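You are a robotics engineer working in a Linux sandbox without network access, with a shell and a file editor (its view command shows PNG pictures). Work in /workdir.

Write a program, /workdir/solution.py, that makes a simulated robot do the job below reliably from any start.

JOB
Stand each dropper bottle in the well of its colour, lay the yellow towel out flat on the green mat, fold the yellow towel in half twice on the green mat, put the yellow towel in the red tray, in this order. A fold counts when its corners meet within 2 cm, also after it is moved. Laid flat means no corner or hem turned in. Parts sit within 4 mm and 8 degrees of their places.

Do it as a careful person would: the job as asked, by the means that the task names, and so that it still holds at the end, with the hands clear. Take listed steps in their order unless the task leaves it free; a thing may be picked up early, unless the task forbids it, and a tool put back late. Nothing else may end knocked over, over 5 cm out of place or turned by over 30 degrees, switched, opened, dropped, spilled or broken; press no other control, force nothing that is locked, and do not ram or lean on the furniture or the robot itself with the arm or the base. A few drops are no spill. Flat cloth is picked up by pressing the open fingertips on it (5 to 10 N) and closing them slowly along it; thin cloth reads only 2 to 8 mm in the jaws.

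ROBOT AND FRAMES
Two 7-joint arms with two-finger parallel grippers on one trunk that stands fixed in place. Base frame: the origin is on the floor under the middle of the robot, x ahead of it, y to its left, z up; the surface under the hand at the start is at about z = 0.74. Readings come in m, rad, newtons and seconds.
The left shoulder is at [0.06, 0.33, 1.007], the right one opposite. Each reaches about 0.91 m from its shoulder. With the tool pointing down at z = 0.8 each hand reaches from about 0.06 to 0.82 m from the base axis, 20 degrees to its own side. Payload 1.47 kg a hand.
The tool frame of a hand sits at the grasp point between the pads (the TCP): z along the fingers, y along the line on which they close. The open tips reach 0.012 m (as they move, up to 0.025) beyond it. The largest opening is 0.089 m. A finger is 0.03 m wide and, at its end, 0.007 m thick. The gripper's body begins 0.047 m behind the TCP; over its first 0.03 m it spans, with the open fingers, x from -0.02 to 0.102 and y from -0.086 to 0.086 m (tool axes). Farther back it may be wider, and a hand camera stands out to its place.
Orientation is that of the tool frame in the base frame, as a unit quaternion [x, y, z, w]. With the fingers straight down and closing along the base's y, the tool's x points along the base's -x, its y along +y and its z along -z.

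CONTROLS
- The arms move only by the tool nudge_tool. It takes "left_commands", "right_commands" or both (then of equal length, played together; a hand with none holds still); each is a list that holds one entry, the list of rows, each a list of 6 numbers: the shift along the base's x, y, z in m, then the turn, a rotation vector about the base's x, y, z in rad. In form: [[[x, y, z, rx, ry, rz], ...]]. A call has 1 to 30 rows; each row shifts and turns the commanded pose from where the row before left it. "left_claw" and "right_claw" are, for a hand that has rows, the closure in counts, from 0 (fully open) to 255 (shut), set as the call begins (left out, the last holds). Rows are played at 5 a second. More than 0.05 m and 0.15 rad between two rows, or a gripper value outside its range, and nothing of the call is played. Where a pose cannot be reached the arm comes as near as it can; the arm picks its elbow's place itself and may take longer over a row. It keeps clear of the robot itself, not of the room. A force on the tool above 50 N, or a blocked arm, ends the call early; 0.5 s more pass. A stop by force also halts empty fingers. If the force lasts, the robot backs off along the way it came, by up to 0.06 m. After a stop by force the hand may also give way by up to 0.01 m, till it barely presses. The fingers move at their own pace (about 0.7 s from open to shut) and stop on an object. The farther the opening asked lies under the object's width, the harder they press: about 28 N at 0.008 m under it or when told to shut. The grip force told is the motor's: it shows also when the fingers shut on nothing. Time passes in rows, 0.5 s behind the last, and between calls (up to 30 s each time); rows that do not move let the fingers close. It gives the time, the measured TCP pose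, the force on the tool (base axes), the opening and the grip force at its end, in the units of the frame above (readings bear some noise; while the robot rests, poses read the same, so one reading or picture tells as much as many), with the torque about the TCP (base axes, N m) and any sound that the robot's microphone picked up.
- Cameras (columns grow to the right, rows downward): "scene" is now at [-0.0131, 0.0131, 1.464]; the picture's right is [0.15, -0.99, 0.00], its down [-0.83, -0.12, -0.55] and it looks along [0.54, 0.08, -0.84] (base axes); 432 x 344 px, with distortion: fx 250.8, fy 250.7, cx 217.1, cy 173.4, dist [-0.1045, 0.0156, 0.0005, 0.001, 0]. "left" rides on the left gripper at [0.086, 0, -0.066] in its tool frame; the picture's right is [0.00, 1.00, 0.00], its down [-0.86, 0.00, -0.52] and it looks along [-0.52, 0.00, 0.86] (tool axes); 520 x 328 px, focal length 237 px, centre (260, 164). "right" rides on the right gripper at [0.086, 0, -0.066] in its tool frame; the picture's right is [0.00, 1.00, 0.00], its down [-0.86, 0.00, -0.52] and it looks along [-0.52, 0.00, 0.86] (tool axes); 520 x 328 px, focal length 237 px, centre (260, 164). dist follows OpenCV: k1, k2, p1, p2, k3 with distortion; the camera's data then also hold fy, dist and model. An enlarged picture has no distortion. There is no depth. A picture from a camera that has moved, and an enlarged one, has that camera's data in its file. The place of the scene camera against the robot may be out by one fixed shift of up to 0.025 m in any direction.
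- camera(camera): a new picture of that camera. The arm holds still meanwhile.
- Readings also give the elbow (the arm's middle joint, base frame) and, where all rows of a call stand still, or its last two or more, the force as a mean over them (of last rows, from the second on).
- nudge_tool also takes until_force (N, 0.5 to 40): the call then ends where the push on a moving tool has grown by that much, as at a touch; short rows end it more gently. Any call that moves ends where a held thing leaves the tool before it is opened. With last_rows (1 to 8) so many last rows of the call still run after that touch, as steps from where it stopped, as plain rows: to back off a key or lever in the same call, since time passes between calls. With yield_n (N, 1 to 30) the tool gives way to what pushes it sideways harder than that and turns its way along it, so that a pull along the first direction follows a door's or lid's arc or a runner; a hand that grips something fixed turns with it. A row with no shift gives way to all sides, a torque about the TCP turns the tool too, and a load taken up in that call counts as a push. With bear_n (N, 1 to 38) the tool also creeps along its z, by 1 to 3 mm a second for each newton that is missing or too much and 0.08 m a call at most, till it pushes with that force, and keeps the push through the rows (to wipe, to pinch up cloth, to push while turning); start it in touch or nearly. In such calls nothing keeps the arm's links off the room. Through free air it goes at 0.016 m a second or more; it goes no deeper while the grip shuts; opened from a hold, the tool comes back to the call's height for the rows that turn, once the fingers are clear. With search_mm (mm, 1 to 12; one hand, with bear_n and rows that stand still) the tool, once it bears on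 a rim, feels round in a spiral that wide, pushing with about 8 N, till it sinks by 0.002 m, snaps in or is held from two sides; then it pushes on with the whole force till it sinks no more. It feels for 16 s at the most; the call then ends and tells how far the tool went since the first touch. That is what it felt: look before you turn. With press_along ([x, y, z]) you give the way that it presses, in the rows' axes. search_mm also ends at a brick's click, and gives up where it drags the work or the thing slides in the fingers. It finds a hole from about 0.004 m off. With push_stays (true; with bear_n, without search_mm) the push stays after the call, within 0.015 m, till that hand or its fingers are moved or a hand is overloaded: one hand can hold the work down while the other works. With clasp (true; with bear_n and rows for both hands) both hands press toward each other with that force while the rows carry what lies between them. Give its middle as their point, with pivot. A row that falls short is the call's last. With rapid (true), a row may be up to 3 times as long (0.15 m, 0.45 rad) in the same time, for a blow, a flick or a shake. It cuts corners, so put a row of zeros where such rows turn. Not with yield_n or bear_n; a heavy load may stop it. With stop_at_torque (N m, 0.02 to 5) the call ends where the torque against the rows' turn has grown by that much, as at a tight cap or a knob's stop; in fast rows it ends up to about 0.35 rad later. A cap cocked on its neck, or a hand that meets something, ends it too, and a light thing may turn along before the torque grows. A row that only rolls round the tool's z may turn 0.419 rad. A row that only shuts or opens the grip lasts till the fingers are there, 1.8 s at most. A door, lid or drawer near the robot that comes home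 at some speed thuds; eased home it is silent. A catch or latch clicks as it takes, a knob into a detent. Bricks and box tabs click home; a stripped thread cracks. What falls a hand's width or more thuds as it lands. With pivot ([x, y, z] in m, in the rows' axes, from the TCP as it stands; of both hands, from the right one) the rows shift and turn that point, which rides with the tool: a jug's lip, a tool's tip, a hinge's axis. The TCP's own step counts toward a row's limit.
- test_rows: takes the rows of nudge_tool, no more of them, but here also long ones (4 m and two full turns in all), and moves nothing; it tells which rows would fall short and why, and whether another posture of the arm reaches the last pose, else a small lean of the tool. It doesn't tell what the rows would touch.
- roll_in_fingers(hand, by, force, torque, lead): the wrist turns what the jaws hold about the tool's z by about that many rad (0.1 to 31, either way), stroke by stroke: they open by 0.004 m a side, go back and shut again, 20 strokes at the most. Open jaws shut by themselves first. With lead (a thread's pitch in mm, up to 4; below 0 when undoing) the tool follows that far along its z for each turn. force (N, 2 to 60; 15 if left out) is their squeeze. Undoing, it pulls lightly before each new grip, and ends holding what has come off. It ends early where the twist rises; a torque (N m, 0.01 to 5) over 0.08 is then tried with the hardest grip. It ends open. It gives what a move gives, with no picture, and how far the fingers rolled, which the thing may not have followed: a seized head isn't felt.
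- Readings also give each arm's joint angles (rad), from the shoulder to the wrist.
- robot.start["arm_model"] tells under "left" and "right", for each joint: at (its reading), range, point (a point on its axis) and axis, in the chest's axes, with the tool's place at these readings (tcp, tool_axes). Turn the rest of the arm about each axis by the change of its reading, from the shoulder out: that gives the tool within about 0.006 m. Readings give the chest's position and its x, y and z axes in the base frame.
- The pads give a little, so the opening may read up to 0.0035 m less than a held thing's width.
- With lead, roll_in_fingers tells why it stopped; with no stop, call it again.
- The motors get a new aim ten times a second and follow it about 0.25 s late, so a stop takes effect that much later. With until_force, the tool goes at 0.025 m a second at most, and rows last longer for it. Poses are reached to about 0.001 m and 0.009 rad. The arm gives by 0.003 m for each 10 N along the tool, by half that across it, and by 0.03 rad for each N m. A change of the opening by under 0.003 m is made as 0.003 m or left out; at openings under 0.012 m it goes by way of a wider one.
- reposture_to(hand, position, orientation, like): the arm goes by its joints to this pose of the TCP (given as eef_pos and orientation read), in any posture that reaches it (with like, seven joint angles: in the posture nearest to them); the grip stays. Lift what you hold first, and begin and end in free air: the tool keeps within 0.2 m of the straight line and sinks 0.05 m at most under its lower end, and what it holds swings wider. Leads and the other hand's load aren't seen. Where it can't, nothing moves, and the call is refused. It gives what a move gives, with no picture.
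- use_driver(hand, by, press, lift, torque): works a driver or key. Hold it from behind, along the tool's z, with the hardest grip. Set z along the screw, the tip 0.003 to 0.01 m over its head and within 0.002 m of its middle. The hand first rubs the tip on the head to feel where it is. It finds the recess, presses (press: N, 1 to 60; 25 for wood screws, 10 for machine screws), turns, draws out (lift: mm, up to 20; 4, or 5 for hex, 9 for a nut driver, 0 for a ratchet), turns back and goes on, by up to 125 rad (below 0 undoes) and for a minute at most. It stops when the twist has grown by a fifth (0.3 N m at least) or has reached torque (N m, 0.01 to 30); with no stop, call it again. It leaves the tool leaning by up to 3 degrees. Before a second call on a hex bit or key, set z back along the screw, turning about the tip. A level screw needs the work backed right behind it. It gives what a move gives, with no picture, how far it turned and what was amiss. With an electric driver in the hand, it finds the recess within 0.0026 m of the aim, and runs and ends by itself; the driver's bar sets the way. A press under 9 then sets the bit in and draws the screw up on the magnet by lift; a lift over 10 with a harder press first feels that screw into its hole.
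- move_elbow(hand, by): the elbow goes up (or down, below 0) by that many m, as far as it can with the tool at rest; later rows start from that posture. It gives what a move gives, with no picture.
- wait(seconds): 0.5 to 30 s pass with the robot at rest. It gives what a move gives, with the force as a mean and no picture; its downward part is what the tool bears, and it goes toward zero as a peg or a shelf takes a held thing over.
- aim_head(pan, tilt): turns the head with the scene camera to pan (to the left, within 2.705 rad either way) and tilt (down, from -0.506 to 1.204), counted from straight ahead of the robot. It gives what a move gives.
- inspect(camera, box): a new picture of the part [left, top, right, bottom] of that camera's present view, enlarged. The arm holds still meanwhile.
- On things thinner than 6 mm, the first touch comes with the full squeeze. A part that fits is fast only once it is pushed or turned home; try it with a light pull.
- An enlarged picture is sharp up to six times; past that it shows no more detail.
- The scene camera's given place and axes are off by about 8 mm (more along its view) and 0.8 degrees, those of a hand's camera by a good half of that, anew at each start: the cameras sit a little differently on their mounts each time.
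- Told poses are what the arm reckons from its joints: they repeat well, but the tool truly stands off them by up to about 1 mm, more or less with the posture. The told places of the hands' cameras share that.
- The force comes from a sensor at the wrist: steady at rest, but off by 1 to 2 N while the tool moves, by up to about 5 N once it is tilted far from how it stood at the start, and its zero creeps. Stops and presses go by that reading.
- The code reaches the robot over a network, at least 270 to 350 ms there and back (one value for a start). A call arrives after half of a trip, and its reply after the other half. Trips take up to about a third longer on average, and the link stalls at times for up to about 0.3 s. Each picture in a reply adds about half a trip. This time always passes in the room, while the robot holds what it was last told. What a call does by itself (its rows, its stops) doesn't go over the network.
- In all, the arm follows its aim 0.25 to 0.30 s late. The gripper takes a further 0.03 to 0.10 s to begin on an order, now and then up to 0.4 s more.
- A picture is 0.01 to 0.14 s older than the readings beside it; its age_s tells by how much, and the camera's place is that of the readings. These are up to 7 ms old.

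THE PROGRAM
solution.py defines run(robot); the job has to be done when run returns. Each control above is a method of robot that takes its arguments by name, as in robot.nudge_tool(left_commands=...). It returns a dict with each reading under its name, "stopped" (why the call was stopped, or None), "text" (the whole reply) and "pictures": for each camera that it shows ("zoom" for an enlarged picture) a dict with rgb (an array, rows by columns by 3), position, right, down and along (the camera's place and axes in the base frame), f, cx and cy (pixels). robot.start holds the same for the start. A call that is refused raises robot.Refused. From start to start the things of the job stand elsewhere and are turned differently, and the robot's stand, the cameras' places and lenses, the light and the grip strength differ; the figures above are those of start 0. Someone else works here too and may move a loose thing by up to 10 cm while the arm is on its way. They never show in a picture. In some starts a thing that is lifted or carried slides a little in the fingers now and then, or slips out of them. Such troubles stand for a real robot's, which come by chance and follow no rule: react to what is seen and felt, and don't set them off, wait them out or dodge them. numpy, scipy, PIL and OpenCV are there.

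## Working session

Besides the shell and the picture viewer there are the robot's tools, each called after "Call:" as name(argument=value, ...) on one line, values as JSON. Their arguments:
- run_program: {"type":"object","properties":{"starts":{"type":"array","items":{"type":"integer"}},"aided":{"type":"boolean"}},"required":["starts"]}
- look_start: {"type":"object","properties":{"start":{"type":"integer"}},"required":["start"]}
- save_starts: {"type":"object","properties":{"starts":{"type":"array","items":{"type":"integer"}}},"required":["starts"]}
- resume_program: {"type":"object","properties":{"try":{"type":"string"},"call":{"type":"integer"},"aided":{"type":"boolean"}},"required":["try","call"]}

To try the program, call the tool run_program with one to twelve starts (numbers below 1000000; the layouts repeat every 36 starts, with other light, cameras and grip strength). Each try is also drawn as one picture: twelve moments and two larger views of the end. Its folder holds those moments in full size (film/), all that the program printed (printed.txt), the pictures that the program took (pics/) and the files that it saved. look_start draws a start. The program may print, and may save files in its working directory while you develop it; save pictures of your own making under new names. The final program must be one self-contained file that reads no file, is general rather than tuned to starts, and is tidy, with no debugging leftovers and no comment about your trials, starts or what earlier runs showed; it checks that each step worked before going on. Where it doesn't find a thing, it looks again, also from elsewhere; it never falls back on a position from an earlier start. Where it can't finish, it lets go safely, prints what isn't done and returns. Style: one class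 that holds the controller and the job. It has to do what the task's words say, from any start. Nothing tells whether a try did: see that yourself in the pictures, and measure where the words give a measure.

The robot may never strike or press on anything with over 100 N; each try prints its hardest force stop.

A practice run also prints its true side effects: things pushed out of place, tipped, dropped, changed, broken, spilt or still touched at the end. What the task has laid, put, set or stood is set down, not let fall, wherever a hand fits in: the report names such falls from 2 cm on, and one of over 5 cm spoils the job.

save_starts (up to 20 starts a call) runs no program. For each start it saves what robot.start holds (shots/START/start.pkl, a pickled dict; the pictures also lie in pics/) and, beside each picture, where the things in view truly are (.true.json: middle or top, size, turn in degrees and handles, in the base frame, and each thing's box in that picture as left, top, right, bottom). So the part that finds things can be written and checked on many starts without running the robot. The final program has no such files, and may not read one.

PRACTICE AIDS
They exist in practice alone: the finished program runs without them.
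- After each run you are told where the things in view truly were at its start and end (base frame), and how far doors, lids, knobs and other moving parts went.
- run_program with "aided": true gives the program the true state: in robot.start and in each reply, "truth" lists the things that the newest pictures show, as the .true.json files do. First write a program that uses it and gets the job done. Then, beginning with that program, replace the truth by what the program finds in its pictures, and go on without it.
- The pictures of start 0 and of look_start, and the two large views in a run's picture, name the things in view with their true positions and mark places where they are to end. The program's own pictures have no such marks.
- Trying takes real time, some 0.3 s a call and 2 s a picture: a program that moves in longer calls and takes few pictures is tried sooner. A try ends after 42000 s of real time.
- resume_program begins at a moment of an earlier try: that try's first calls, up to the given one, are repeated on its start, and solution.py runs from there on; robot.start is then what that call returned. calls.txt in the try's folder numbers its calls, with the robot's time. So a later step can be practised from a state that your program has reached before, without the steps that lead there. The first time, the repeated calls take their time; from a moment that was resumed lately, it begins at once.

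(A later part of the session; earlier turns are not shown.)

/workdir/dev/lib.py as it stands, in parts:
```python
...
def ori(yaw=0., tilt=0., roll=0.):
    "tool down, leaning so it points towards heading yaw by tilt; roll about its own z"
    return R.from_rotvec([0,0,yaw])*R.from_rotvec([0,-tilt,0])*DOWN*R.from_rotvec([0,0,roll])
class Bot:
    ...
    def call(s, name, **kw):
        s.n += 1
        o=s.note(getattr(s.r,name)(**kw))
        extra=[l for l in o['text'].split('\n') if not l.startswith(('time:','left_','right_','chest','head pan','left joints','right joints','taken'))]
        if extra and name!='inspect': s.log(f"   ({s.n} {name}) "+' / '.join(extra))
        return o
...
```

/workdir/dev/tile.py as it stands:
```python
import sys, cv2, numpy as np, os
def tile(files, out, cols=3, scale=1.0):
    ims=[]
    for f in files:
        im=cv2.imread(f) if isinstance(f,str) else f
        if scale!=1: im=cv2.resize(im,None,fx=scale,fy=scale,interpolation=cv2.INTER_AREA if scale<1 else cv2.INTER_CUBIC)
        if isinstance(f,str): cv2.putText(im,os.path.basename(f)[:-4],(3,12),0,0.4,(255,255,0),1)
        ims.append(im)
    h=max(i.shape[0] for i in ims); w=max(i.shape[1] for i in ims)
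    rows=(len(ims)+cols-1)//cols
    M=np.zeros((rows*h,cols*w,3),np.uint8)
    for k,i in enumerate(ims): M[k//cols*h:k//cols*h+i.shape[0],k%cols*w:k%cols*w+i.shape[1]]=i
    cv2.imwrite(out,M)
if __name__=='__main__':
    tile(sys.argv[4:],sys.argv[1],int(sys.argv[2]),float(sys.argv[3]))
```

Call:
run_program(starts=[18,0,3,9,11], aided=true)

```text
start 18: the program ran to its end; ended at 141 s after 64 calls; force stops 0; side effects: none; picture: runs/005_start18/film.png
truly, at the start (base frame, m): red dropper bottle middle [0.531, 0.238, 0.778], turned 178.0 degrees; orange dropper bottle middle [0.829, 0.432, 0.778], turned -26.0 degrees; yellow dropper bottle middle [0.616, 0.286, 0.778], turned 35.0 degrees; green dropper bottle middle [0.548, 0.354, 0.778], turned 46.0 degrees; teal dropper bottle middle [0.731, 0.243, 0.778], turned 147.0 degrees; blue dropper bottle middle [0.602, 0.37, 0.778], turned -133.0 degrees; purple dropper bottle middle [0.672, 0.252, 0.778], turned 179.0 degrees; pink dropper bottle middle [0.704, 0.383, 0.778], turned -146.0 degrees; brown dropper bottle middle [0.568, 0.434, 0.778], turned 23.0 degrees; black dropper bottle middle [0.675, 0.304, 0.778], turned -168.0 degrees; white dropper bottle middle [0.758, 0.415, 0.778], turned 171.0 degrees; yellow towel middle [0.61, -0.271, 0.758], its own corners [[0.53, -0.353, 0.741], [0.611, -0.285, 0.741], [0.617, -0.291, 0.797], [0.512, -0.256, 0.741]], 21% lying open; green mat top [0.71, 0.025, 0.742], turned -90.0 degrees; red tray top [0.896, -0.296, 0.744], turned -82.0 degrees; bottle stand middle [0.83, 0.3, 0.767], turned -90.0 degrees
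truly, at the end (base frame, m): red dropper bottle middle [0.531, 0.238, 0.778], turned 178.0 degrees; orange dropper bottle middle [0.829, 0.432, 0.778], turned -26.0 degrees; yellow dropper bottle middle [0.616, 0.286, 0.778], turned 35.0 degrees; green dropper bottle middle [0.548, 0.354, 0.778], turned 46.0 degrees; teal dropper bottle middle [0.731, 0.243, 0.778], turned 147.0 degrees; blue dropper bottle middle [0.602, 0.37, 0.778], turned -133.0 degrees; purple dropper bottle middle [0.672, 0.252, 0.778], turned 179.0 degrees; brown dropper bottle middle [0.568, 0.434, 0.778], turned 23.0 degrees; black dropper bottle middle [0.675, 0.304, 0.778], turned -168.0 degrees; white dropper bottle middle [0.758, 0.415, 0.778], turned 171.0 degrees; yellow towel middle [0.61, -0.271, 0.758], its own corners [[0.53, -0.353, 0.741], [0.611, -0.285, 0.741], [0.617, -0.291, 0.797], [0.512, -0.256, 0.741]], 21% lying open; green mat top [0.71, 0.025, 0.742], turned -90.0 degrees; red tray middle [0.896, -0.296, 0.754], turned -82.0 degrees

start 0: the program ran to its end; ended at 32 s after 20 calls; force stops 0; side effects: none; picture: runs/005_start0/film.png
truly, at the start (base frame, m): red dropper bottle middle [0.434, 0.471, 0.778], turned 129.0 degrees; orange dropper bottle middle [0.402, 0.359, 0.778], turned 118.0 degrees; yellow dropper bottle middle [0.45, 0.289, 0.778], turned -50.0 degrees; green dropper bottle middle [0.285, 0.342, 0.778], turned -100.0 degrees; teal dropper bottle middle [0.523, 0.469, 0.778], turned 25.0 degrees; blue dropper bottle middle [0.337, 0.426, 0.778], turned 87.0 degrees; purple dropper bottle middle [0.336, 0.343, 0.778], turned 2.0 degrees; pink dropper bottle middle [0.473, 0.356, 0.778], turned 156.0 degrees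; brown dropper bottle middle [0.441, 0.404, 0.778], turned -90.0 degrees; black dropper bottle middle [0.363, 0.297, 0.778], turned -128.0 degrees; white dropper bottle middle [0.334, 0.503, 0.778], turned 18.0 degrees; yellow towel middle [0.359, -0.244, 0.759], its own corners [[0.313, -0.342, 0.742], [0.366, -0.305, 0.741], [0.362, -0.2, 0.741], [0.278, -0.277, 0.748]], 18% lying open; green mat top [0.46, 0.075, 0.742], turned -90.0 degrees; red tray top [0.7, -0.244, 0.744], turned -57.0 degrees; bottle stand middle [0.58, 0.35, 0.767], turned -90.0 degrees; red tray middle [0.7, -0.244, 0.754], turned -57.0 degrees
truly, at the end (base frame, m): red dropper bottle middle [0.434, 0.471, 0.778], turned 129.0 degrees; orange dropper bottle middle [0.402, 0.359, 0.778], turned 118.0 degrees; yellow dropper bottle middle [0.45, 0.289, 0.778], turned -50.0 degrees; green dropper bottle middle [0.285, 0.342, 0.778], turned -100.0 degrees; teal dropper bottle middle [0.523, 0.469, 0.778], turned 25.0 degrees; blue dropper bottle middle [0.337, 0.426, 0.778], turned 87.0 degrees; purple dropper bottle middle [0.336, 0.343, 0.778], turned 2.0 degrees; pink dropper bottle middle [0.473, 0.356, 0.778], turned 156.0 degrees; brown dropper bottle middle [0.441, 0.404, 0.778], turned -90.0 degrees; black dropper bottle middle [0.363, 0.297, 0.778], turned -128.0 degrees; white dropper bottle middle [0.334, 0.503, 0.778], turned 18.0 degrees; yellow towel middle [0.349, -0.26, 0.757], its own corners [[0.295, -0.368, 0.741], [0.352, -0.316, 0.741], [0.348, -0.214, 0.741], [0.265, -0.295, 0.743]], 19% lying open; green mat top [0.46, 0.075, 0.742], turned -90.0 degrees; red tray top [0.7, -0.244, 0.744], turned -57.0 degrees; bottle stand middle [0.58, 0.35, 0.767], turned -90.0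 degrees

start 3: the program ran to its end; ended at 37 s after 20 calls; force stops 0; side effects: none; picture: runs/005_start3/film.png
truly, at the start (base frame, m): red dropper bottle middle [0.637, 0.43, 0.778], turned 75.0 degrees; orange dropper bottle middle [0.332, 0.297, 0.778], turned -13.0 degrees; yellow dropper bottle middle [0.333, 0.414, 0.778], turned -136.0 degrees; green dropper bottle middle [0.337, 0.246, 0.778], turned 53.0 degrees; teal dropper bottle middle [0.525, 0.245, 0.778], turned 69.0 degrees; blue dropper bottle middle [0.337, 0.358, 0.778], turned 118.0 degrees; purple dropper bottle middle [0.514, 0.328, 0.778], turned -27.0 degrees; pink dropper bottle middle [0.391, 0.246, 0.778], turned 159.0 degrees; brown dropper bottle middle [0.464, 0.357, 0.778], turned 56.0 degrees; black dropper bottle middle [0.465, 0.283, 0.778], turned -74.0 degrees; white dropper bottle middle [0.466, 0.417, 0.778], turned -85.0 degrees; yellow towel middle [0.404, -0.219, 0.758], its own corners [[0.319, -0.287, 0.741], [0.387, -0.262, 0.741], [0.425, -0.241, 0.792], [0.327, -0.19, 0.755]], 19% lying open; green mat top [0.51, 0.025, 0.742], turned -90.0 degrees; red tray top [0.65, -0.285, 0.744], turned -90.0 degrees; bottle stand middle [0.63, 0.3, 0.767], turned -90.0 degrees
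truly, at the end (base frame, m): red dropper bottle middle [0.637, 0.43, 0.778], turned 75.0 degrees; orange dropper bottle middle [0.332, 0.297, 0.778], turned -13.0 degrees; yellow dropper bottle middle [0.333, 0.414, 0.778], turned -136.0 degrees; green dropper bottle middle [0.337, 0.246, 0.778], turned 53.0 degrees; teal dropper bottle middle [0.525, 0.245, 0.778], turned 69.0 degrees; blue dropper bottle middle [0.337, 0.358, 0.778], turned 118.0 degrees; purple dropper bottle middle [0.514, 0.328, 0.778], turned -27.0 degrees; pink dropper bottle middle [0.391, 0.246, 0.778], turned 159.0 degrees; brown dropper bottle middle [0.464, 0.357, 0.778], turned 56.0 degrees; black dropper bottle middle [0.465, 0.283, 0.778], turned -74.0 degrees; white dropper bottle middle [0.466, 0.417, 0.778], turned -85.0 degrees; yellow towel middle [0.482, 0.102, 0.767], its own corners [[0.516, 0.104, 0.743], [0.506, 0.055, 0.75], [0.45, 0.05, 0.743], [0.514, 0.123, 0.743]], 15% lying open; green mat top [0.51, 0.025, 0.742], turned -90.0 degrees; red tray top [0.65, -0.285, 0.744], turned -90.0 degrees; bottle stand middle [0.63, 0.3, 0.767], turned -90.0 degrees; red tray middle [0.65, -0.285, 0.754], turned -90.0 degrees

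start 9: the program ran to its end; ended at 37 s after 20 calls; force stops 0; side effects: none; picture: runs/005_start9/film.png
truly, at the start (base frame, m): red dropper bottle middle [0.508, 0.422, 0.778], turned 144.0 degrees; orange dropper bottle middle [0.407, 0.283, 0.778], turned -131.0 degrees; yellow dropper bottle middle [0.402, 0.343, 0.778], turned 130.0 degrees; green dropper bottle middle [0.331, 0.257, 0.778], turned 88.0 degrees; teal dropper bottle middle [0.466, 0.251, 0.778], turned -98.0 degrees; blue dropper bottle middle [0.395, 0.419, 0.778], turned 120.0 degrees; purple dropper bottle middle [0.327, 0.436, 0.778], turned -158.0 degrees; pink dropper bottle middle [0.515, 0.35, 0.778], turned -150.0 degrees; brown dropper bottle middle [0.527, 0.268, 0.778], turned -88.0 degrees; black dropper bottle middle [0.458, 0.404, 0.778], turned 12.0 degrees; white dropper bottle middle [0.674, 0.431, 0.778], turned 179.0 degrees; yellow towel middle [0.395, -0.234, 0.76], its own corners [[0.317, -0.318, 0.741], [0.381, -0.286, 0.741], [0.411, -0.199, 0.741], [0.303, -0.208, 0.781]], 20% lying open; green mat top [0.51, 0.025, 0.742], turned -90.0 degrees; red tray top [0.712, -0.293, 0.744], turned -88.0 degrees; bottle stand middle [0.63, 0.3, 0.767], turned -90.0 degrees; red tray middle [0.712, -0.293, 0.754], turned -88.0 degrees
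truly, at the end (base frame, m): red dropper bottle middle [0.508, 0.422, 0.778], turned 144.0 degrees; orange dropper bottle middle [0.407, 0.283, 0.778], turned -131.0 degrees; yellow dropper bottle middle [0.402, 0.343, 0.778], turned 130.0 degrees; green dropper bottle middle [0.331, 0.257, 0.778], turned 88.0 degrees; teal dropper bottle middle [0.466, 0.251, 0.778], turned -98.0 degrees; blue dropper bottle middle [0.395, 0.419, 0.778], turned 120.0 degrees; purple dropper bottle middle [0.327, 0.436, 0.778], turned -158.0 degrees; pink dropper bottle middle [0.515, 0.35, 0.778], turned -150.0 degrees; brown dropper bottle middle [0.527, 0.268, 0.778], turned -88.0 degrees; black dropper bottle middle [0.458, 0.404, 0.778], turned 12.0 degrees; white dropper bottle middle [0.674, 0.431, 0.778], turned 179.0 degrees; yellow towel middle [0.388, -0.244, 0.755], its own corners [[0.299, -0.326, 0.741], [0.367, -0.291, 0.742], [0.402, -0.196, 0.741], [0.296, -0.228, 0.78]], 22% lying open; green mat top [0.51, 0.025, 0.742], turned -90.0 degrees; red tray top [0.712, -0.293, 0.744], turned -88.0 degrees; bottle stand middle [0.63, 0.3, 0.767], turned -90.0 degrees

start 11: the program ran to its end; ended at 39 s after 20 calls; force stops 0; side effects: none; picture: runs/005_start11/film.png
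truly, at the start (base frame, m): red dropper bottle middle [0.473, 0.321, 0.778], turned -16.0 degrees; orange dropper bottle middle [0.663, 0.492, 0.778], turned 76.0 degrees; yellow dropper bottle middle [0.545, 0.416, 0.778], turned -14.0 degrees; green dropper bottle middle [0.403, 0.324, 0.778], turned -101.0 degrees; teal dropper bottle middle [0.386, 0.487, 0.778], turned -86.0 degrees; blue dropper bottle middle [0.444, 0.483, 0.778], turned 89.0 degrees; purple dropper bottle middle [0.544, 0.467, 0.778], turned 9.0 degrees; pink dropper bottle middle [0.539, 0.29, 0.778], turned 37.0 degrees; brown dropper bottle middle [0.522, 0.354, 0.778], turned 129.0 degrees; black dropper bottle middle [0.467, 0.406, 0.778], turned 160.0 degrees; white dropper bottle middle [0.416, 0.367, 0.778], turned -3.0 degrees; yellow towel middle [0.439, -0.233, 0.758], its own corners [[0.396, -0.337, 0.741], [0.46, -0.301, 0.745], [0.441, -0.199, 0.741], [0.354, -0.272, 0.749]], 23% lying open; green mat top [0.56, 0.075, 0.742], turned -90.0 degrees; red tray top [0.735, -0.246, 0.744], turned -75.0 degrees; bottle stand middle [0.68, 0.35, 0.767], turned -90.0 degrees; red tray middle [0.735, -0.246, 0.754], turned -75.0 degrees
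truly, at the end (base frame, m): red dropper bottle middle [0.473, 0.321, 0.778], turned -16.0 degrees; orange dropper bottle middle [0.663, 0.492, 0.778], turned 76.0 degrees; yellow dropper bottle middle [0.545, 0.416, 0.778], turned -14.0 degrees; green dropper bottle middle [0.403, 0.324, 0.778], turned -101.0 degrees; teal dropper bottle middle [0.386, 0.487, 0.778], turned -86.0 degrees; blue dropper bottle middle [0.444, 0.483, 0.778], turned 89.0 degrees; purple dropper bottle middle [0.544, 0.467, 0.778], turned 9.0 degrees; pink dropper bottle middle [0.539, 0.29, 0.778], turned 37.0 degrees; brown dropper bottle middle [0.522, 0.354, 0.778], turned 129.0 degrees; black dropper bottle middle [0.467, 0.406, 0.778], turned 160.0 degrees; white dropper bottle middle [0.416, 0.367, 0.778], turned -3.0 degrees; yellow towel middle [0.576, 0.051, 0.763], its own corners [[0.636, 0.14, 0.743], [0.553, 0.096, 0.743], [0.537, 0.022, 0.743], [0.623, 0.116, 0.743]], 20% lying open; green mat top [0.56, 0.075, 0.742], turned -90.0 degrees; red tray top [0.735, -0.246, 0.744], turned -75.0 degrees; bottle stand middle [0.68, 0.35, 0.767], turned -90.0 degrees
```

```bash
cd /workdir; ls runs runs/005_start18; cut -c1-260 runs/005_start18/log.txt
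```

```text
runs:
003_start0
004_start0
004_start11
004_start3
004_start9
005_start0
005_start11
005_start18
005_start3
005_start9

runs/005_start18:
calls.txt
film
film.png
log.txt
pics
printed.txt
solution.py
    towel own [[0.53, -0.353, 0.741], [0.611, -0.285, 0.741], [0.617, -0.291, 0.797], [0.512, -0.256, 0.741]] open 0.21 top 0.797 
   (1 nudge_tool) the left forearm leant on something, up to 63 N / hardest press of base, trunk or arm so far: 62 N / stops so far: 1 / stopped in row 5 (left hand): the arm was blocked (forearm on something outside); the commanded pose is now the measured on
   (2 nudge_tool) hardest press of base, trunk or arm so far: 62 N / stops so far: 1
[2 t=5 real=13] flipped | l [0.4252, 0.2436, 1.0409] F[-0.1, 0.0, -0.2] w0.0888 el[0.0, 0.33, 1.3] j7=0.2 | r [0.4153, -0.2329, 1.0528] F[-0.1, 0.2, 0.1] w0.0888 el[0.0, -0.34, 1.3] j7=0.2
   (3 nudge_tool) hardest press of base, trunk or arm so far: 62 N / stops so far: 1
0 0.0888
   (4 nudge_tool) hardest press of base, trunk or arm so far: 62 N / stops so far: 1
40 0.0748
   (5 nudge_tool) hardest press of base, trunk or arm so far: 62 N / stops so far: 1
80 0.0609
   (6 nudge_tool) hardest press of base, trunk or arm so far: 62 N / stops so far: 1
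120 0.0468
   (7 nudge_tool) hardest press of base, trunk or arm so far: 62 N / stops so far: 1
150 0.0367
   (8 nudge_tool) hardest press of base, trunk or arm so far: 62 N / stops so far: 1
170 0.03
   (9 nudge_tool) hardest press of base, trunk or arm so far: 62 N / stops so far: 1
190 0.0229
   (10 nudge_tool) hardest press of base, trunk or arm so far: 62 N / stops so far: 1
210 0.016
   (11 nudge_tool) hardest press of base, trunk or arm so far: 62 N / stops so far: 1
230 0.008
   (12 nudge_tool) hardest press of base, trunk or arm so far: 62 N / stops so far: 1
245 0.0044
   (13 nudge_tool) hardest press of base, trunk or arm so far: 62 N / stops so far: 1
255 0.0
   (14 nudge_tool) hardest press of base, trunk or arm so far: 62 N / stops so far: 1
[14 t=23 real=55] [0.3, 0.18, 0.85] 0 | l [0.2999, 0.1807, 0.8494] F[-0.1, 0.0, 0.2] w0.0888 el[-0.04, 0.33, 1.29] j7=0.4 | r [0.2993, -0.1308, 0.8498] F[0.2, 0.0, 0.0] w0.0 el[-0.0, -0.33, 1.3] j7=0.5
   (15 nudge_tool) hardest press of base, trunk or arm so far: 62 N / stops so far: 1
[15 t=26 real=64] [0.56, 0.18, 0.85] 0 | l [0.5593, 0.1789, 0.8497] F[0.3, -0.1, 0.0] w0.0888 el[0.2, 0.31, 1.27] j7=0.4 | r [0.5594, -0.1307, 0.85] F[0.1, -0.1, 0.0] w0.0 el[0.21, -0.29, 1.26] j7=0.4
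   (16 nudge_tool) hardest press of base, trunk or arm so far: 62 N / stops so far: 1
[16 t=29 real=72] [0.56, 0.18, 0.85] 0.7 | l [0.5599, 0.1798, 0.8494] F[0.0, 0.1, 0.0] w0.0888 el[0.16, 0.3, 1.29] j7=2.0 | r [0.5598, -0.1303, 0.85] F[0.4, 0.1, -0.5] w0.0 el[0.16, -0.28, 1.28] j7=2.0
   (17 nudge_tool) hardest press of base, trunk or arm so far: 62 N / stops so far: 1
[17 t=32 real=80] [0.86, 0.18, 0.85] 0.8 | l [0.8604, 0.18, 0.8496] F[-0.2, 0.6, 0.0] w0.0888 el[0.33, 0.3, 1.12] j7=0.9 | r [0.8594, -0.1302, 0.8502] F[0.2, 0.2, -0.7] w0.0 el[0.33, -0.28, 1.11] j7=0.9
   (18 nudge_tool) hardest press of base, trunk or arm so far: 62 N / stops so far: 1
[18 t=35 real=88] [0.82, 0.18, 1.08] 1.3 | l [0.8199, 0.1798, 1.0788] F[-0.2, 0.0, 0.2] w0.0888 el[0.25, 0.26, 1.23] j7=2.4 | r [0.82, -0.1305, 1.0787] F[0.7, 0.4, -1.0] w0.0 el[0.24, -0.22, 1.21] j7=2.3
   (19 nudge_tool) hardest press of base, trunk or arm so far: 62 N / stops so far: 1
[19 t=38 real=97] [0.6, 0.18, 1.2] 0.5 | l [0.6008, 0.1798, 1.1984] F[-0.2, 0.2, -0.1] w0.0888 el[0.1, 0.32, 1.3] j7=0.4 | r [0.5998, -0.1302, 1.1997] F[0.4, 0.1, -0.3] w0.0 el[0.11, -0.31, 1.3] j7=0.5
   (20 nudge_tool) hardest press of base, trunk or arm so far: 62 N / stops so far: 1
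[20 t=41 real=104] [0.5, 0.18, 1.2] 0 | l [0.5, 0.1797, 1.199] F[-0.1, 0.1, 0.0] w0.0888 el[0.13, 0.31, 1.3] j7=0.3 | r [0.4999, -0.1305, 1.1997] F[0.5, -0.1, -0.1] w0.0 el[0.14, -0.29, 1.29] j7=0.4
   (21 nudge_tool) hardest press of base, trunk or arm so far: 62 N / stops so far: 1
[21 t=43 real=110] [0.5, 0.25, 1.0] 0.54 | l [0.4996, 0.2505, 0.9992] F[-0.1, 0.5, 0.4] w0.0888 el[-0.01, 0.34, 1.3] j7=0.4 | r [0.4999, -0.2005, 1.0005] F[0.3, 0.0, -0.4] w0.0 el[0.01, -0.35, 1.3] j7=0.6
   (22 nudge_tool) hardest press of base, trunk or arm so far: 62 N / stops so far: 1
   (23 nudge_tool) hardest press of base, trunk or arm so far: 62 N / stops so far: 1
[23 t=49 real=124] [0.5, 0.0, 0.9] 0 0 | l [0.5005, 0.0013, 0.9] F[-0.4, 0.3, -0.1] w0.0888 el[0.19, 0.26, 1.27] j7=0.7
   (24 nudge_tool) hardest press of base, trunk or arm so far: 62 N / stops so far: 1
[24 t=50 real=129] [0.5, -0.12, 0.9] 0 0 | l [0.4996, -0.1196, 0.8996] F[-0.4, 0.3, 0.1] w0.0888 el[0.23, 0.2, 1.22] j7=0.9
   (25 nudge_tool) hardest press of base, trunk or arm so far: 62 N / stops so far: 1
[25 t=54 real=137] [0.5, -0.12, 0.9] 0.5 -1.0 | l [0.4997, -0.1189, 0.8997] F[-0.7, 0.1, -0.6] w0.0888 el[0.2, 0.27, 1.26] j7=-0.1
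   (26 nudge_tool) hardest press of base, trunk or arm so far: 62 N / stops so far: 1
[26 t=57 real=145] [0.3, 0.3, 0.9] 0 0 | l [0.2992, 0.3006, 0.8994] F[0.0, 0.3, 0.2] w0.0888 el[-0.11, 0.29, 1.25] j7=-0.1
   (27 nudge_tool) hardest press of base, trunk or arm so far: 62 N / stops so far: 1
[27 t=58 real=149] [0.22, 0.3, 0.9] 0 0 | l [0.2203, 0.3008, 0.8993] F[-0.3, 0.5, -0.3] w0.0888 el[-0.21, 0.31, 1.14] j7=-0.0
   (28 nudge_tool) the left forearm leant on something, up to 57 N / hardest press of base, trunk or arm so far: 62 N / stops so far: 2 / stopped in row 13 (left hand): the arm was blocked (forearm on something outside); the commanded pose is now the measured 
[28 t=62 real=159] [0.22, 0.36, 0.9] 0 -1.57 | l [0.2186, 0.3501, 0.8988] F[-0.2, 0.4, -0.2] w0.0888 el[-0.21, 0.35, 1.14] j7=-1.1 STOP
   (29 nudge_tool) hardest press of base, trunk or arm so far: 62 N / stops so far: 2
[29 t=65 real=169] [0.6, 0.36, 0.9] 0 -1.57 | l [0.5996, 0.3596, 0.8991] F[0.0, 0.1, 0.0] w0.0888 el[0.2, 0.31, 1.27] j7=-1.7
   (30 nudge_tool) hardest press of base, trunk or arm so far: 62 N / stops so far: 2
[30 t=69 real=178] [0.8, 0.3, 0.9] 0.54 0 | l [0.8001, 0.2996, 0.9011] F[-0.1, 0.2, 0.4] w0.0888 el[0.28, 0.26, 1.19] j7=-0.3
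   (31 nudge_tool) hardest press of base, trunk or arm so far: 62 N / stops so far: 2
[31 t=70 real=182] [0.87, 0.3, 0.88] 0.6 0 | l [0.8695, 0.2999, 0.8795] F[-0.7, -0.1, -0.2] w0.0888 el[0.33, 0.27, 1.12] j7=-0.2
   (32 nudge_tool) the left forearm leant on something, up to 31 N / hardest press of base, trunk or arm so far: 62 N / stops so far: 3 / stopped in row 10 (left hand): the arm was blocked (forearm on something outside); the commanded pose is now the measured 
   (34 nudge_tool) the left forearm leant on something, up to 20 N / hardest press of base, trunk or arm so far: 62 N / stops so far: 4 / stopped in row 2 (left hand): the arm was blocked; the commanded pose is now the measured one
[35 t=75 real=195] towards wall | l [0.5716, 0.2932, 0.971] F[-0.1, 0.3, -0.1] w0.0888 el[0.07, 0.37, 1.3] j7=0.5 STOP
   (36 nudge_tool) the left forearm leant on something, up to 15 N / hardest press of base, trunk or arm so far: 62 N / stops so far: 4
[36 t=79 real=206] towards wall | l [0.5, 0.4007, 1.0008] F[-0.2, 0.5, 0.3] w0.0 el[0.16, 0.28, 1.28] j7=2.4
   (38 nudge_tool) hardest press of base, trunk or arm so far: 62 N / stops so far: 4 / stopped in row 14 (left hand): the force on the tool changed by as much as was asked; the commanded pose now lies on the row's line, as far along as the tool got
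[38 t=84 real=218] wall | l [0.5002, 0.4724, 1.0005] F[-0.2, -0.1, 0.5] w0.0 el[0.15, 0.3, 1.29] j7=2.3 STOP
[0.56, 0.564, 0.43, -0.428]
   (39 nudge_tool) hardest press of base, trunk or arm so far: 62 N / stops so far: 4
   (40 nudge_tool) hardest press of base, trunk or arm so far: 62 N / stops so far: 4
   (41 nudge_tool) hardest press of base, trunk or arm so far: 62 N / stops so far: 4 / stopped in row 18 (right hand): the force on the tool changed by as much as was asked; the commanded pose now lies on the row's line, as far along as the tool got
[41 t=94 real=242] tip 0.089 | r [0.55, -0.0499, 0.7542] F[0.2, -0.1, 0.4] w0.0888 el[0.24, -0.21, 1.22] j7=0.4 STOP
   (42 nudge_tool) hardest press of base, trunk or arm so far: 62 N / stops so far: 4
[42 t=96 real=248] rest | r [0.55, -0.0498, 0.7541] F[-0.3, -0.4, 1.9] w0.0888 el[0.24, -0.21, 1.22] j7=0.4
   (43 nudge_tool) hardest press of base, trunk or arm so far: 62 N / stops so far: 4
[43 t=99 real=255] bear | r [0.55, -0.0498, 0.7539] F[-2.4, -2.2, 6.8] w0.0892 el[0.24, -0.21, 1.22] j7=0.5
   (44 nudge_tool) hardest press of base, trunk or arm so far: 62 N / stops so far: 4
[44 t=100 real=258] rest | r [0.55, -0.0498, 0.7539] F[-2.3, -2.3, 6.9] w0.0892 el[0.24, -0.21, 1.22] j7=0.5
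   (45 nudge_tool) hardest press of base, trunk or arm so far: 62 N / stops so far: 4
   (46 nudge_tool) hardest press of base, trunk or arm so far: 62 N / stops so far: 4 / stopped in row 11 (right hand): the force on the tool changed by as much as was asked; the commanded pose now lies on the row's line, as far along as the tool got
[46 t=105 real=270] tip 0.06 | r [0.55, -0.0496, 0.7632] F[0.1, -0.2, 0.6] w0.0601 el[0.23, -0.22, 1.22] j7=0.5 STOP
   (47 nudge_tool) hardest press of base, trunk or arm so far: 62 N / stops so far: 4
[47 t=107 real=274] rest | r [0.55, -0.0495, 0.7633] F[0.0, -0.1, 0.1] w0.0601 el[0.23, -0.22, 1.22] j7=0.5
   (48 nudge_tool) hardest press of base, trunk or arm so far: 62 N / stops so far: 4
[48 t=109 real=280] bear | r [0.5501, -0.0491, 0.7627] F[-2.5, -1.1, 7.5] w0.0609 el[0.23, -0.22, 1.22] j7=0.5
   (49 nudge_tool) hardest press of base, trunk or arm so far: 62 N / stops so far: 4
[49 t=111 real=284] rest | r [0.5501, -0.0491, 0.7627] F[-2.8, -1.2, 7.5] w0.0609 el[0.23, -0.22, 1.22] j7=0.5
   (50 nudge_tool) hardest press of base, trunk or arm so far: 62 N / stops so far: 4
   (51 nudge_tool) hardest press of base, trunk or arm so far: 62 N / stops so far: 4 / stopped in row 10 (right hand): the force on the tool changed by as much as was asked; the commanded pose now lies on the row's line, as far along as the tool got
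[51 t=116 real=294] tip 0.04 | r [0.55, -0.0504, 0.7659] F[0.3, -0.1, 0.4] w0.0399 el[0.23, -0.22, 1.22] j7=0.5 STOP
   (52 nudge_tool) hardest press of base, trunk or arm so far: 62 N / stops so far: 4
[52 t=117 real=297] rest | r [0.55, -0.0504, 0.7659] F[0.0, -0.2, 0.1] w0.0399 el[0.23, -0.22, 1.22] j7=0.5
   (53 nudge_tool) hardest press of base, trunk or arm so far: 62 N / stops so far: 4
[53 t=120 real=303] bear | r [0.5501, -0.0501, 0.7657] F[-3.2, -2.0, 7.8] w0.0403 el[0.23, -0.22, 1.22] j7=0.5
   (54 nudge_tool) hardest press of base, trunk or arm so far: 62 N / stops so far: 4
[54 t=121 real=307] rest | r [0.5501, -0.0501, 0.7657] F[-3.4, -2.0, 7.8] w0.0403 el[0.23, -0.22, 1.22] j7=0.5
   (55 nudge_tool) hardest press of base, trunk or arm so far: 62 N / stops so far: 4
   (56 nudge_tool) hardest press of base, trunk or arm so far: 62 N / stops so far: 4 / stopped in row 9 (right hand): the force on the tool changed by as much as was asked; the commanded pose now lies on the row's line, as far along as the tool got
[56 t=126 real=318] tip 0.025 | r [0.5496, -0.0501, 0.7668] F[0.0, -0.2, 0.5] w0.0248 el[0.23, -0.22, 1.22] j7=0.5 STOP
   (57 nudge_tool) hardest press of base, trunk or arm so far: 62 N / stops so far: 4
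[57 t=127 real=321] rest | r [0.5496, -0.0501, 0.7668] F[0.0, -0.1, 0.1] w0.0248 el[0.23, -0.22, 1.22] j7=0.5
   (58 nudge_tool) hardest press of base, trunk or arm so far: 62 N / stops so far: 4
[58 t=130 real=328] bear | r [0.5497, -0.0499, 0.7668] F[-3.7, -2.0, 7.7] w0.0252 el[0.23, -0.22, 1.22] j7=0.5
   (59 nudge_tool) hardest press of base, trunk or arm so far: 62 N / stops so far: 4
[59 t=131 real=332] rest | r [0.5497, -0.0498, 0.7668] F[-3.6, -2.1, 7.5] w0.0252 el[0.23, -0.22, 1.22] j7=0.5
   (60 nudge_tool) hardest press of base, trunk or arm so far: 62 N / stops so far: 4
   (61 nudge_tool) hardest press of base, trunk or arm so far: 62 N / stops so far: 4 / stopped in row 9 (right hand): the force on the tool changed by as much as was asked; the commanded pose now lies on the row's line, as far along as the tool got
[61 t=136 real=346] tip 0.0 | r [0.5499, -0.0503, 0.7661] F[0.4, 0.1, 0.1] w0.0 el[0.23, -0.22, 1.22] j7=0.5 STOP
   (62 nudge_tool) hardest press of base, trunk or arm so far: 62 N / stops so far: 4
[62 t=137 real=350] rest | r [0.5498, -0.0503, 0.7661] F[0.0, -0.1, -0.1] w0.0 el[0.23, -0.22, 1.22] j7=0.5
   (63 nudge_tool) hardest press of base, trunk or arm so far: 62 N / stops so far: 4
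[63 t=140 real=356] bear | r [0.55, -0.0502, 0.766] F[-3.5, -2.2, 7.6] w0.0 el[0.23, -0.22, 1.22] j7=0.5
   (64 nudge_tool) hardest press of base, trunk or arm so far: 62 N / stops so far: 4
[64 t=141 real=360] rest | r [0.55, -0.0502, 0.766] F[-3.8, -2.1, 7.6] w0.0 el[0.23, -0.22, 1.22] j7=0.5
```

```bash
cd /workdir
sed -i "s/'right joints','taken'/'right joints','taken','hardest press','stops so far'/" dev/lib.py
for s in 0 3 11; do cut -c1-230 runs/005_start$s/log.txt; echo; done;  python3 dev/tile.py dev/v.png 5 0.65 $(for s in 0 3 9 11; do ls runs/005_start$s/pics/*.png | grep -v 000_ | sed -n '1,4p;6p'; done)
```

```text
    towel own [[0.313, -0.342, 0.742], [0.366, -0.305, 0.741], [0.362, -0.2, 0.741], [0.278, -0.277, 0.748]] open 0.18 top 0.813 
[2 t=4 real=10] flipped | l [0.4203, 0.2499, 1.0498] F[-0.1, 0.4, -0.1] w0.0889 el[-0.01, 0.3, 1.3] j7=0.1 | r [0.4203, -0.2503, 1.0499] F[-0.5, -0.5, 0.1] w0.0889 el[-0.0, -0.31, 1.3] j7=0.1
   (6 nudge_tool) stopped in row 3 (right hand): the force on the tool changed by as much as was asked; the commanded pose now lies on the row's line, as far along as the tool got
[6 t=10 real=36] touch | r [0.318, -0.3311, 0.7682] F[0.5, -0.3, 1.8] w0.0399 el[0.04, -0.31, 1.3] j7=0.3 STOP
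[7 t=11 real=50] bear | r [0.3188, -0.331, 0.7673] F[-0.9, 0.9, 6.4] w0.0399 el[0.04, -0.31, 1.3] j7=0.3
[8 t=14 real=78] shut | r [0.32, -0.3302, 0.7679] F[0.6, 0.7, 6.9] w0.0 el[0.04, -0.31, 1.3] j7=0.3
    towel own [[0.297, -0.368, 0.741], [0.352, -0.315, 0.741], [0.348, -0.214, 0.741], [0.266, -0.298, 0.743]] open 0.19 top 0.806 
   (10 nudge_tool) stopped in row 3 (right hand): the held thing left the tool; the commanded pose is now the measured one
[10 t=16 real=95] lift | r [0.3172, -0.3313, 0.8381] F[0.5, -0.5, 0.5] w0.0 el[-0.05, -0.29, 1.28] j7=0.3 STOP
   (12 nudge_tool) the left forearm leant on something, up to 31 N / stops so far: 1 / stopped in row 14 (left hand): the arm was blocked (forearm on something outside); the commanded pose is now the measured one
[12 t=20 real=108] hang | l [0.3729, 0.3107, 1.0111] F[-0.8, 0.8, -0.1] w0.0889 el[-0.13, 0.38, 1.23] j7=-1.6 | r [0.4281, -0.032, 1.1178] F[0.2, -0.4, 0.0] w0.0 el[0.1, -0.3, 1.3] j7=0.8 STOP
    towel own [[0.295, -0.368, 0.741], [0.352, -0.316, 0.741], [0.348, -0.214, 0.741], [0.265, -0.295, 0.743]] open 0.19 top 0.806 
   (15 nudge_tool) stops so far: 1
   (16 nudge_tool) right hand out of reach, approached as far as the arm can: row 5 (row 5: the arm is stretched; short by 0.025 m and 0.0 rad) / stops so far: 1
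[16 t=26 real=126] laid | l [0.3498, 0.3597, 1.1002] F[0.3, -0.4, -0.7] w0.0889 el[-0.12, 0.24, 1.23] j7=-0.3 | r [0.4478, 0.121, 1.1497] F[0.2, -0.2, -0.2] w0.0 el[0.22, -0.15, 1.19] j7=1.1
    towel own [[0.295, -0.368, 0.741], [0.352, -0.316, 0.741], [0.348, -0.214, 0.741], [0.265, -0.295, 0.743]] open 0.19 top 0.806 
   (17 nudge_tool) stops so far: 1
   (18 nudge_tool) right hand out of reach, approached as far as the arm can: row 1 (row 1: the arm is stretched; short by 0.024 m and 0.0 rad) / stops so far: 1
    towel own [[0.295, -0.368, 0.741], [0.352, -0.316, 0.741], [0.348, -0.214, 0.741], [0.265, -0.295, 0.743]] open 0.19 top 0.806 
   (19 nudge_tool) stops so far: 1
[19 t=31 real=139] look | r [0.4203, 0.0747, 0.9792] F[0.0, -0.2, -0.2] w0.0889 el[0.11, -0.28, 1.3] j7=1.4
    towel own [[0.295, -0.368, 0.741], [0.352, -0.316, 0.741], [0.348, -0.214, 0.741], [0.265, -0.295, 0.743]] open 0.19 top 0.806 

    towel own [[0.319, -0.287, 0.741], [0.387, -0.262, 0.741], [0.425, -0.241, 0.792], [0.327, -0.19, 0.755]] open 0.19 top 0.804 
[2 t=6 real=15] flipped | l [0.4195, 0.2498, 1.0499] F[0.0, 0.1, 0.0] w0.0887 el[-0.0, 0.3, 1.3] j7=0.1 | r [0.4203, -0.2498, 1.0497] F[0.3, 0.1, -0.1] w0.0887 el[-0.0, -0.32, 1.3] j7=0.1
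   (6 nudge_tool) stopped in row 3 (right hand): the force on the tool changed by as much as was asked; the commanded pose now lies on the row's line, as far along as the tool got
[6 t=12 real=45] touch | r [0.342, -0.268, 0.7707] F[0.0, -0.2, 1.1] w0.0405 el[0.06, -0.31, 1.3] j7=1.0 STOP
[7 t=14 real=57] bear | r [0.3433, -0.2675, 0.7688] F[-0.4, 0.5, 5.9] w0.0405 el[0.07, -0.31, 1.3] j7=1.0
[8 t=18 real=101] shut | r [0.3451, -0.2677, 0.7723] F[1.2, 1.1, 6.5] w0.0036 el[0.07, -0.31, 1.3] j7=1.0
    towel own [[0.331, -0.282, 0.745], [0.378, -0.26, 0.741], [0.428, -0.263, 0.763], [0.321, -0.191, 0.741]] open 0.2 top 0.79 
[10 t=20 real=128] lift | r [0.3418, -0.2682, 0.947] F[0.1, 0.1, -0.2] w0.0032 el[-0.08, -0.3, 1.27] j7=0.9
   (12 nudge_tool) the left forearm leant on something, up to 28 N / stops so far: 1 / stopped in row 11 (left hand): the arm was blocked (forearm on something outside); the commanded pose is now the measured one
[12 t=26 real=177] hang | l [0.4151, 0.2981, 1.0196] F[0.6, -0.2, -0.5] w0.0887 el[-0.1, 0.35, 1.26] j7=-1.2 | r [0.4417, -0.1031, 1.0969] F[0.1, 0.2, 0.0] w0.0029 el[0.08, -0.33, 1.3] j7=0.9 STOP
    towel own [[0.443, -0.111, 1.049], [0.458, -0.11, 0.943], [0.414, -0.109, 0.754], [0.451, -0.084, 0.82]] open 0.09 top 1.083 
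   (15 nudge_tool) stops so far: 1
   (16 nudge_tool) right hand out of reach, approached as far as the arm can: row 6 (row 6: the arm is stretched; short by 0.014 m and 0.0 rad) / stops so far: 1
[16 t=32 real=230] laid | l [0.3499, 0.3597, 1.1004] F[0.6, 0.0, -0.6] w0.0887 el[-0.12, 0.24, 1.23] j7=-0.3 | r [0.4889, 0.0845, 1.1475] F[0.2, 0.2, -0.2] w0.0029 el[0.24, -0.16, 1.18] j7=1.1
    towel own [[0.49, 0.077, 1.1], [0.502, 0.074, 0.993], [0.453, 0.044, 0.808], [0.492, 0.083, 0.87]] open 0.09 top 1.134 
   (17 nudge_tool) stops so far: 1
   (18 nudge_tool) right hand out of reach, approached as far as the arm can: row 1 (row 1: the arm is stretched; short by 0.023 m and 0.0 rad) / stops so far: 1
    towel own [[0.516, 0.104, 0.743], [0.506, 0.055, 0.75], [0.45, 0.05, 0.743], [0.514, 0.123, 0.743]] open 0.15 top 0.818 
   (19 nudge_tool) stops so far: 1
[19 t=37 real=251] look | r [0.4699, 0.025, 0.9792] F[0.1, -0.2, -0.3] w0.0887 el[0.1, -0.29, 1.3] j7=1.2
    towel own [[0.516, 0.104, 0.743], [0.506, 0.055, 0.75], [0.45, 0.05, 0.743], [0.514, 0.123, 0.743]] open 0.15 top 0.818 

    towel own [[0.396, -0.337, 0.741], [0.46, -0.301, 0.745], [0.441, -0.199, 0.741], [0.354, -0.272, 0.749]] open 0.23 top 0.792 
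[2 t=6 real=13] flipped | l [0.4198, 0.2502, 1.0503] F[0.2, -0.1, 0.2] w0.0889 el[-0.0, 0.31, 1.3] j7=0.1 | r [0.4208, -0.2501, 1.0504] F[0.0, -0.2, -0.4] w0.0889 el[-0.0, -0.31, 1.3] j7=0.1
   (6 nudge_tool) stopped in row 4 (right hand): the force on the tool changed by as much as was asked; the commanded pose now lies on the row's line, as far along as the tool got
[6 t=13 real=39] touch | r [0.4039, -0.3184, 0.7652] F[-0.1, 0.0, 1.6] w0.04 el[0.12, -0.33, 1.3] j7=-1.1 STOP
[7 t=14 real=49] bear | r [0.4042, -0.3184, 0.7649] F[-1.6, -0.7, 7.0] w0.0403 el[0.12, -0.33, 1.3] j7=-1.2
[8 t=21 real=116] shut | r [0.4038, -0.3177, 0.7656] F[-1.0, 0.3, 7.0] w0.0036 el[0.12, -0.33, 1.3] j7=-1.2
    towel own [[0.395, -0.339, 0.753], [0.46, -0.301, 0.746], [0.441, -0.199, 0.741], [0.362, -0.273, 0.746]] open 0.21 top 0.791 
[10 t=23 real=143] lift | r [0.403, -0.318, 0.9476] F[-0.1, -0.2, -0.1] w0.0036 el[-0.01, -0.33, 1.3] j7=-1.1
   (12 nudge_tool) the left forearm leant on something, up to 37 N / hardest press of base, trunk or arm so far: 35 N / stops so far: 1 / stopped in row 13 (left hand): the arm was blocked (forearm on something outside); the comma
[12 t=28 real=188] hang | l [0.4492, 0.3083, 1.0115] F[1.0, 0.0, -1.9] w0.0889 el[-0.05, 0.4, 1.28] j7=-1.6 | r [0.5168, -0.0434, 1.1321] F[-0.3, -0.2, -0.4] w0.0031 el[0.18, -0.28, 1.28] j7=0.3 STOP
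    towel own [[0.494, -0.05, 1.121], [0.536, 0.013, 1.006], [0.521, -0.019, 0.828], [0.548, 0.008, 0.933]] open 0.1 top 1.138 
   (15 nudge_tool) hardest press of base, trunk or arm so far: 35 N / stops so far: 1
   (16 nudge_tool) right hand out of reach, approached as far as the arm can: row 3 (row 3: the arm is stretched; short by 0.027 m and 0.0 rad) / hardest press of base, trunk or arm so far: 35 N / stops so far: 1
[16 t=34 real=230] laid | l [0.3499, 0.3598, 1.0998] F[0.3, -0.1, -0.5] w0.0889 el[-0.12, 0.25, 1.23] j7=-0.3 | r [0.5302, 0.0414, 1.144] F[-0.4, -0.2, -0.4] w0.0031 el[0.25, -0.18, 1.18] j7=0.4
    towel own [[0.507, 0.035, 1.133], [0.547, 0.088, 1.013], [0.545, 0.028, 0.839], [0.559, 0.079, 0.942]] open 0.11 top 1.15 
   (17 nudge_tool) hardest press of base, trunk or arm so far: 35 N / stops so far: 1
   (18 nudge_tool) right hand out of reach, approached as far as the arm can: row 1 (row 1: the arm is stretched; short by 0.024 m and 0.0 rad) / hardest press of base, trunk or arm so far: 35 N / stops so far: 1
    towel own [[0.636, 0.14, 0.743], [0.553, 0.096, 0.743], [0.537, 0.022, 0.743], [0.623, 0.116, 0.743]] open 0.2 top 0.812 
   (19 nudge_tool) hardest press of base, trunk or arm so far: 35 N / stops so far: 1
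[19 t=38 real=249] look | r [0.5204, 0.0741, 0.9793] F[0.5, -0.2, 1.5] w0.0889 el[0.16, -0.26, 1.28] j7=1.3
    towel own [[0.636, 0.14, 0.743], [0.553, 0.096, 0.743], [0.537, 0.022, 0.743], [0.623, 0.116, 0.743]] open 0.2 top 0.812 
```

View /workdir/dev/v.png

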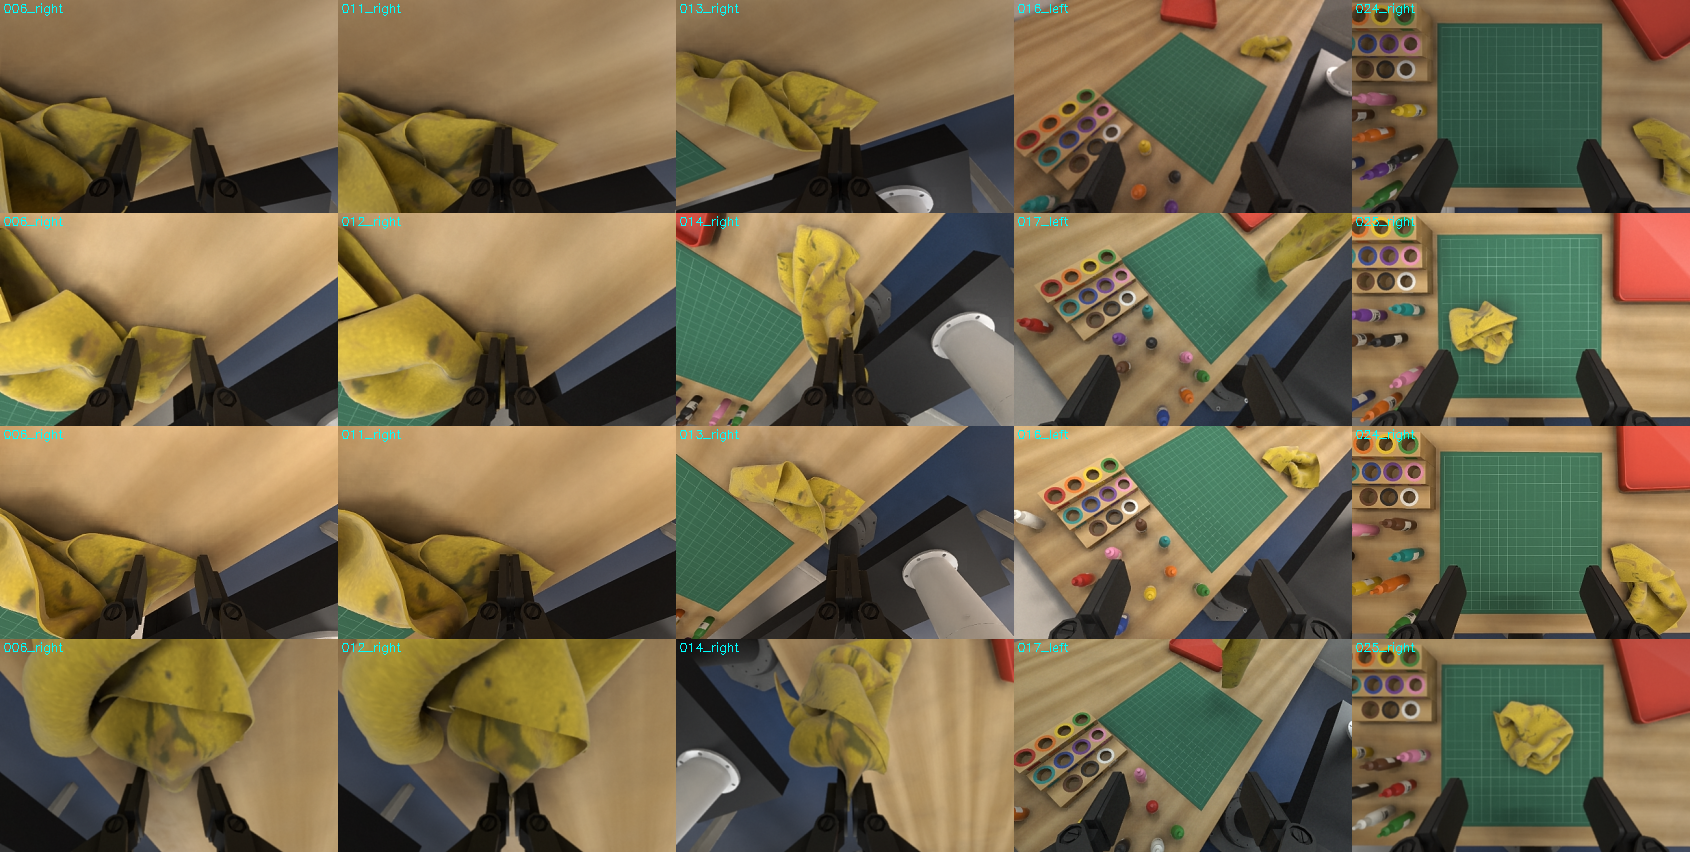

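```bash
cd /workdir
python3 dev/tile.py dev/v.png 2 1.6 $(for s in 3 11; do ls runs/005_start$s/pics/*zoom.png; done)
```

```text
(no output)
```

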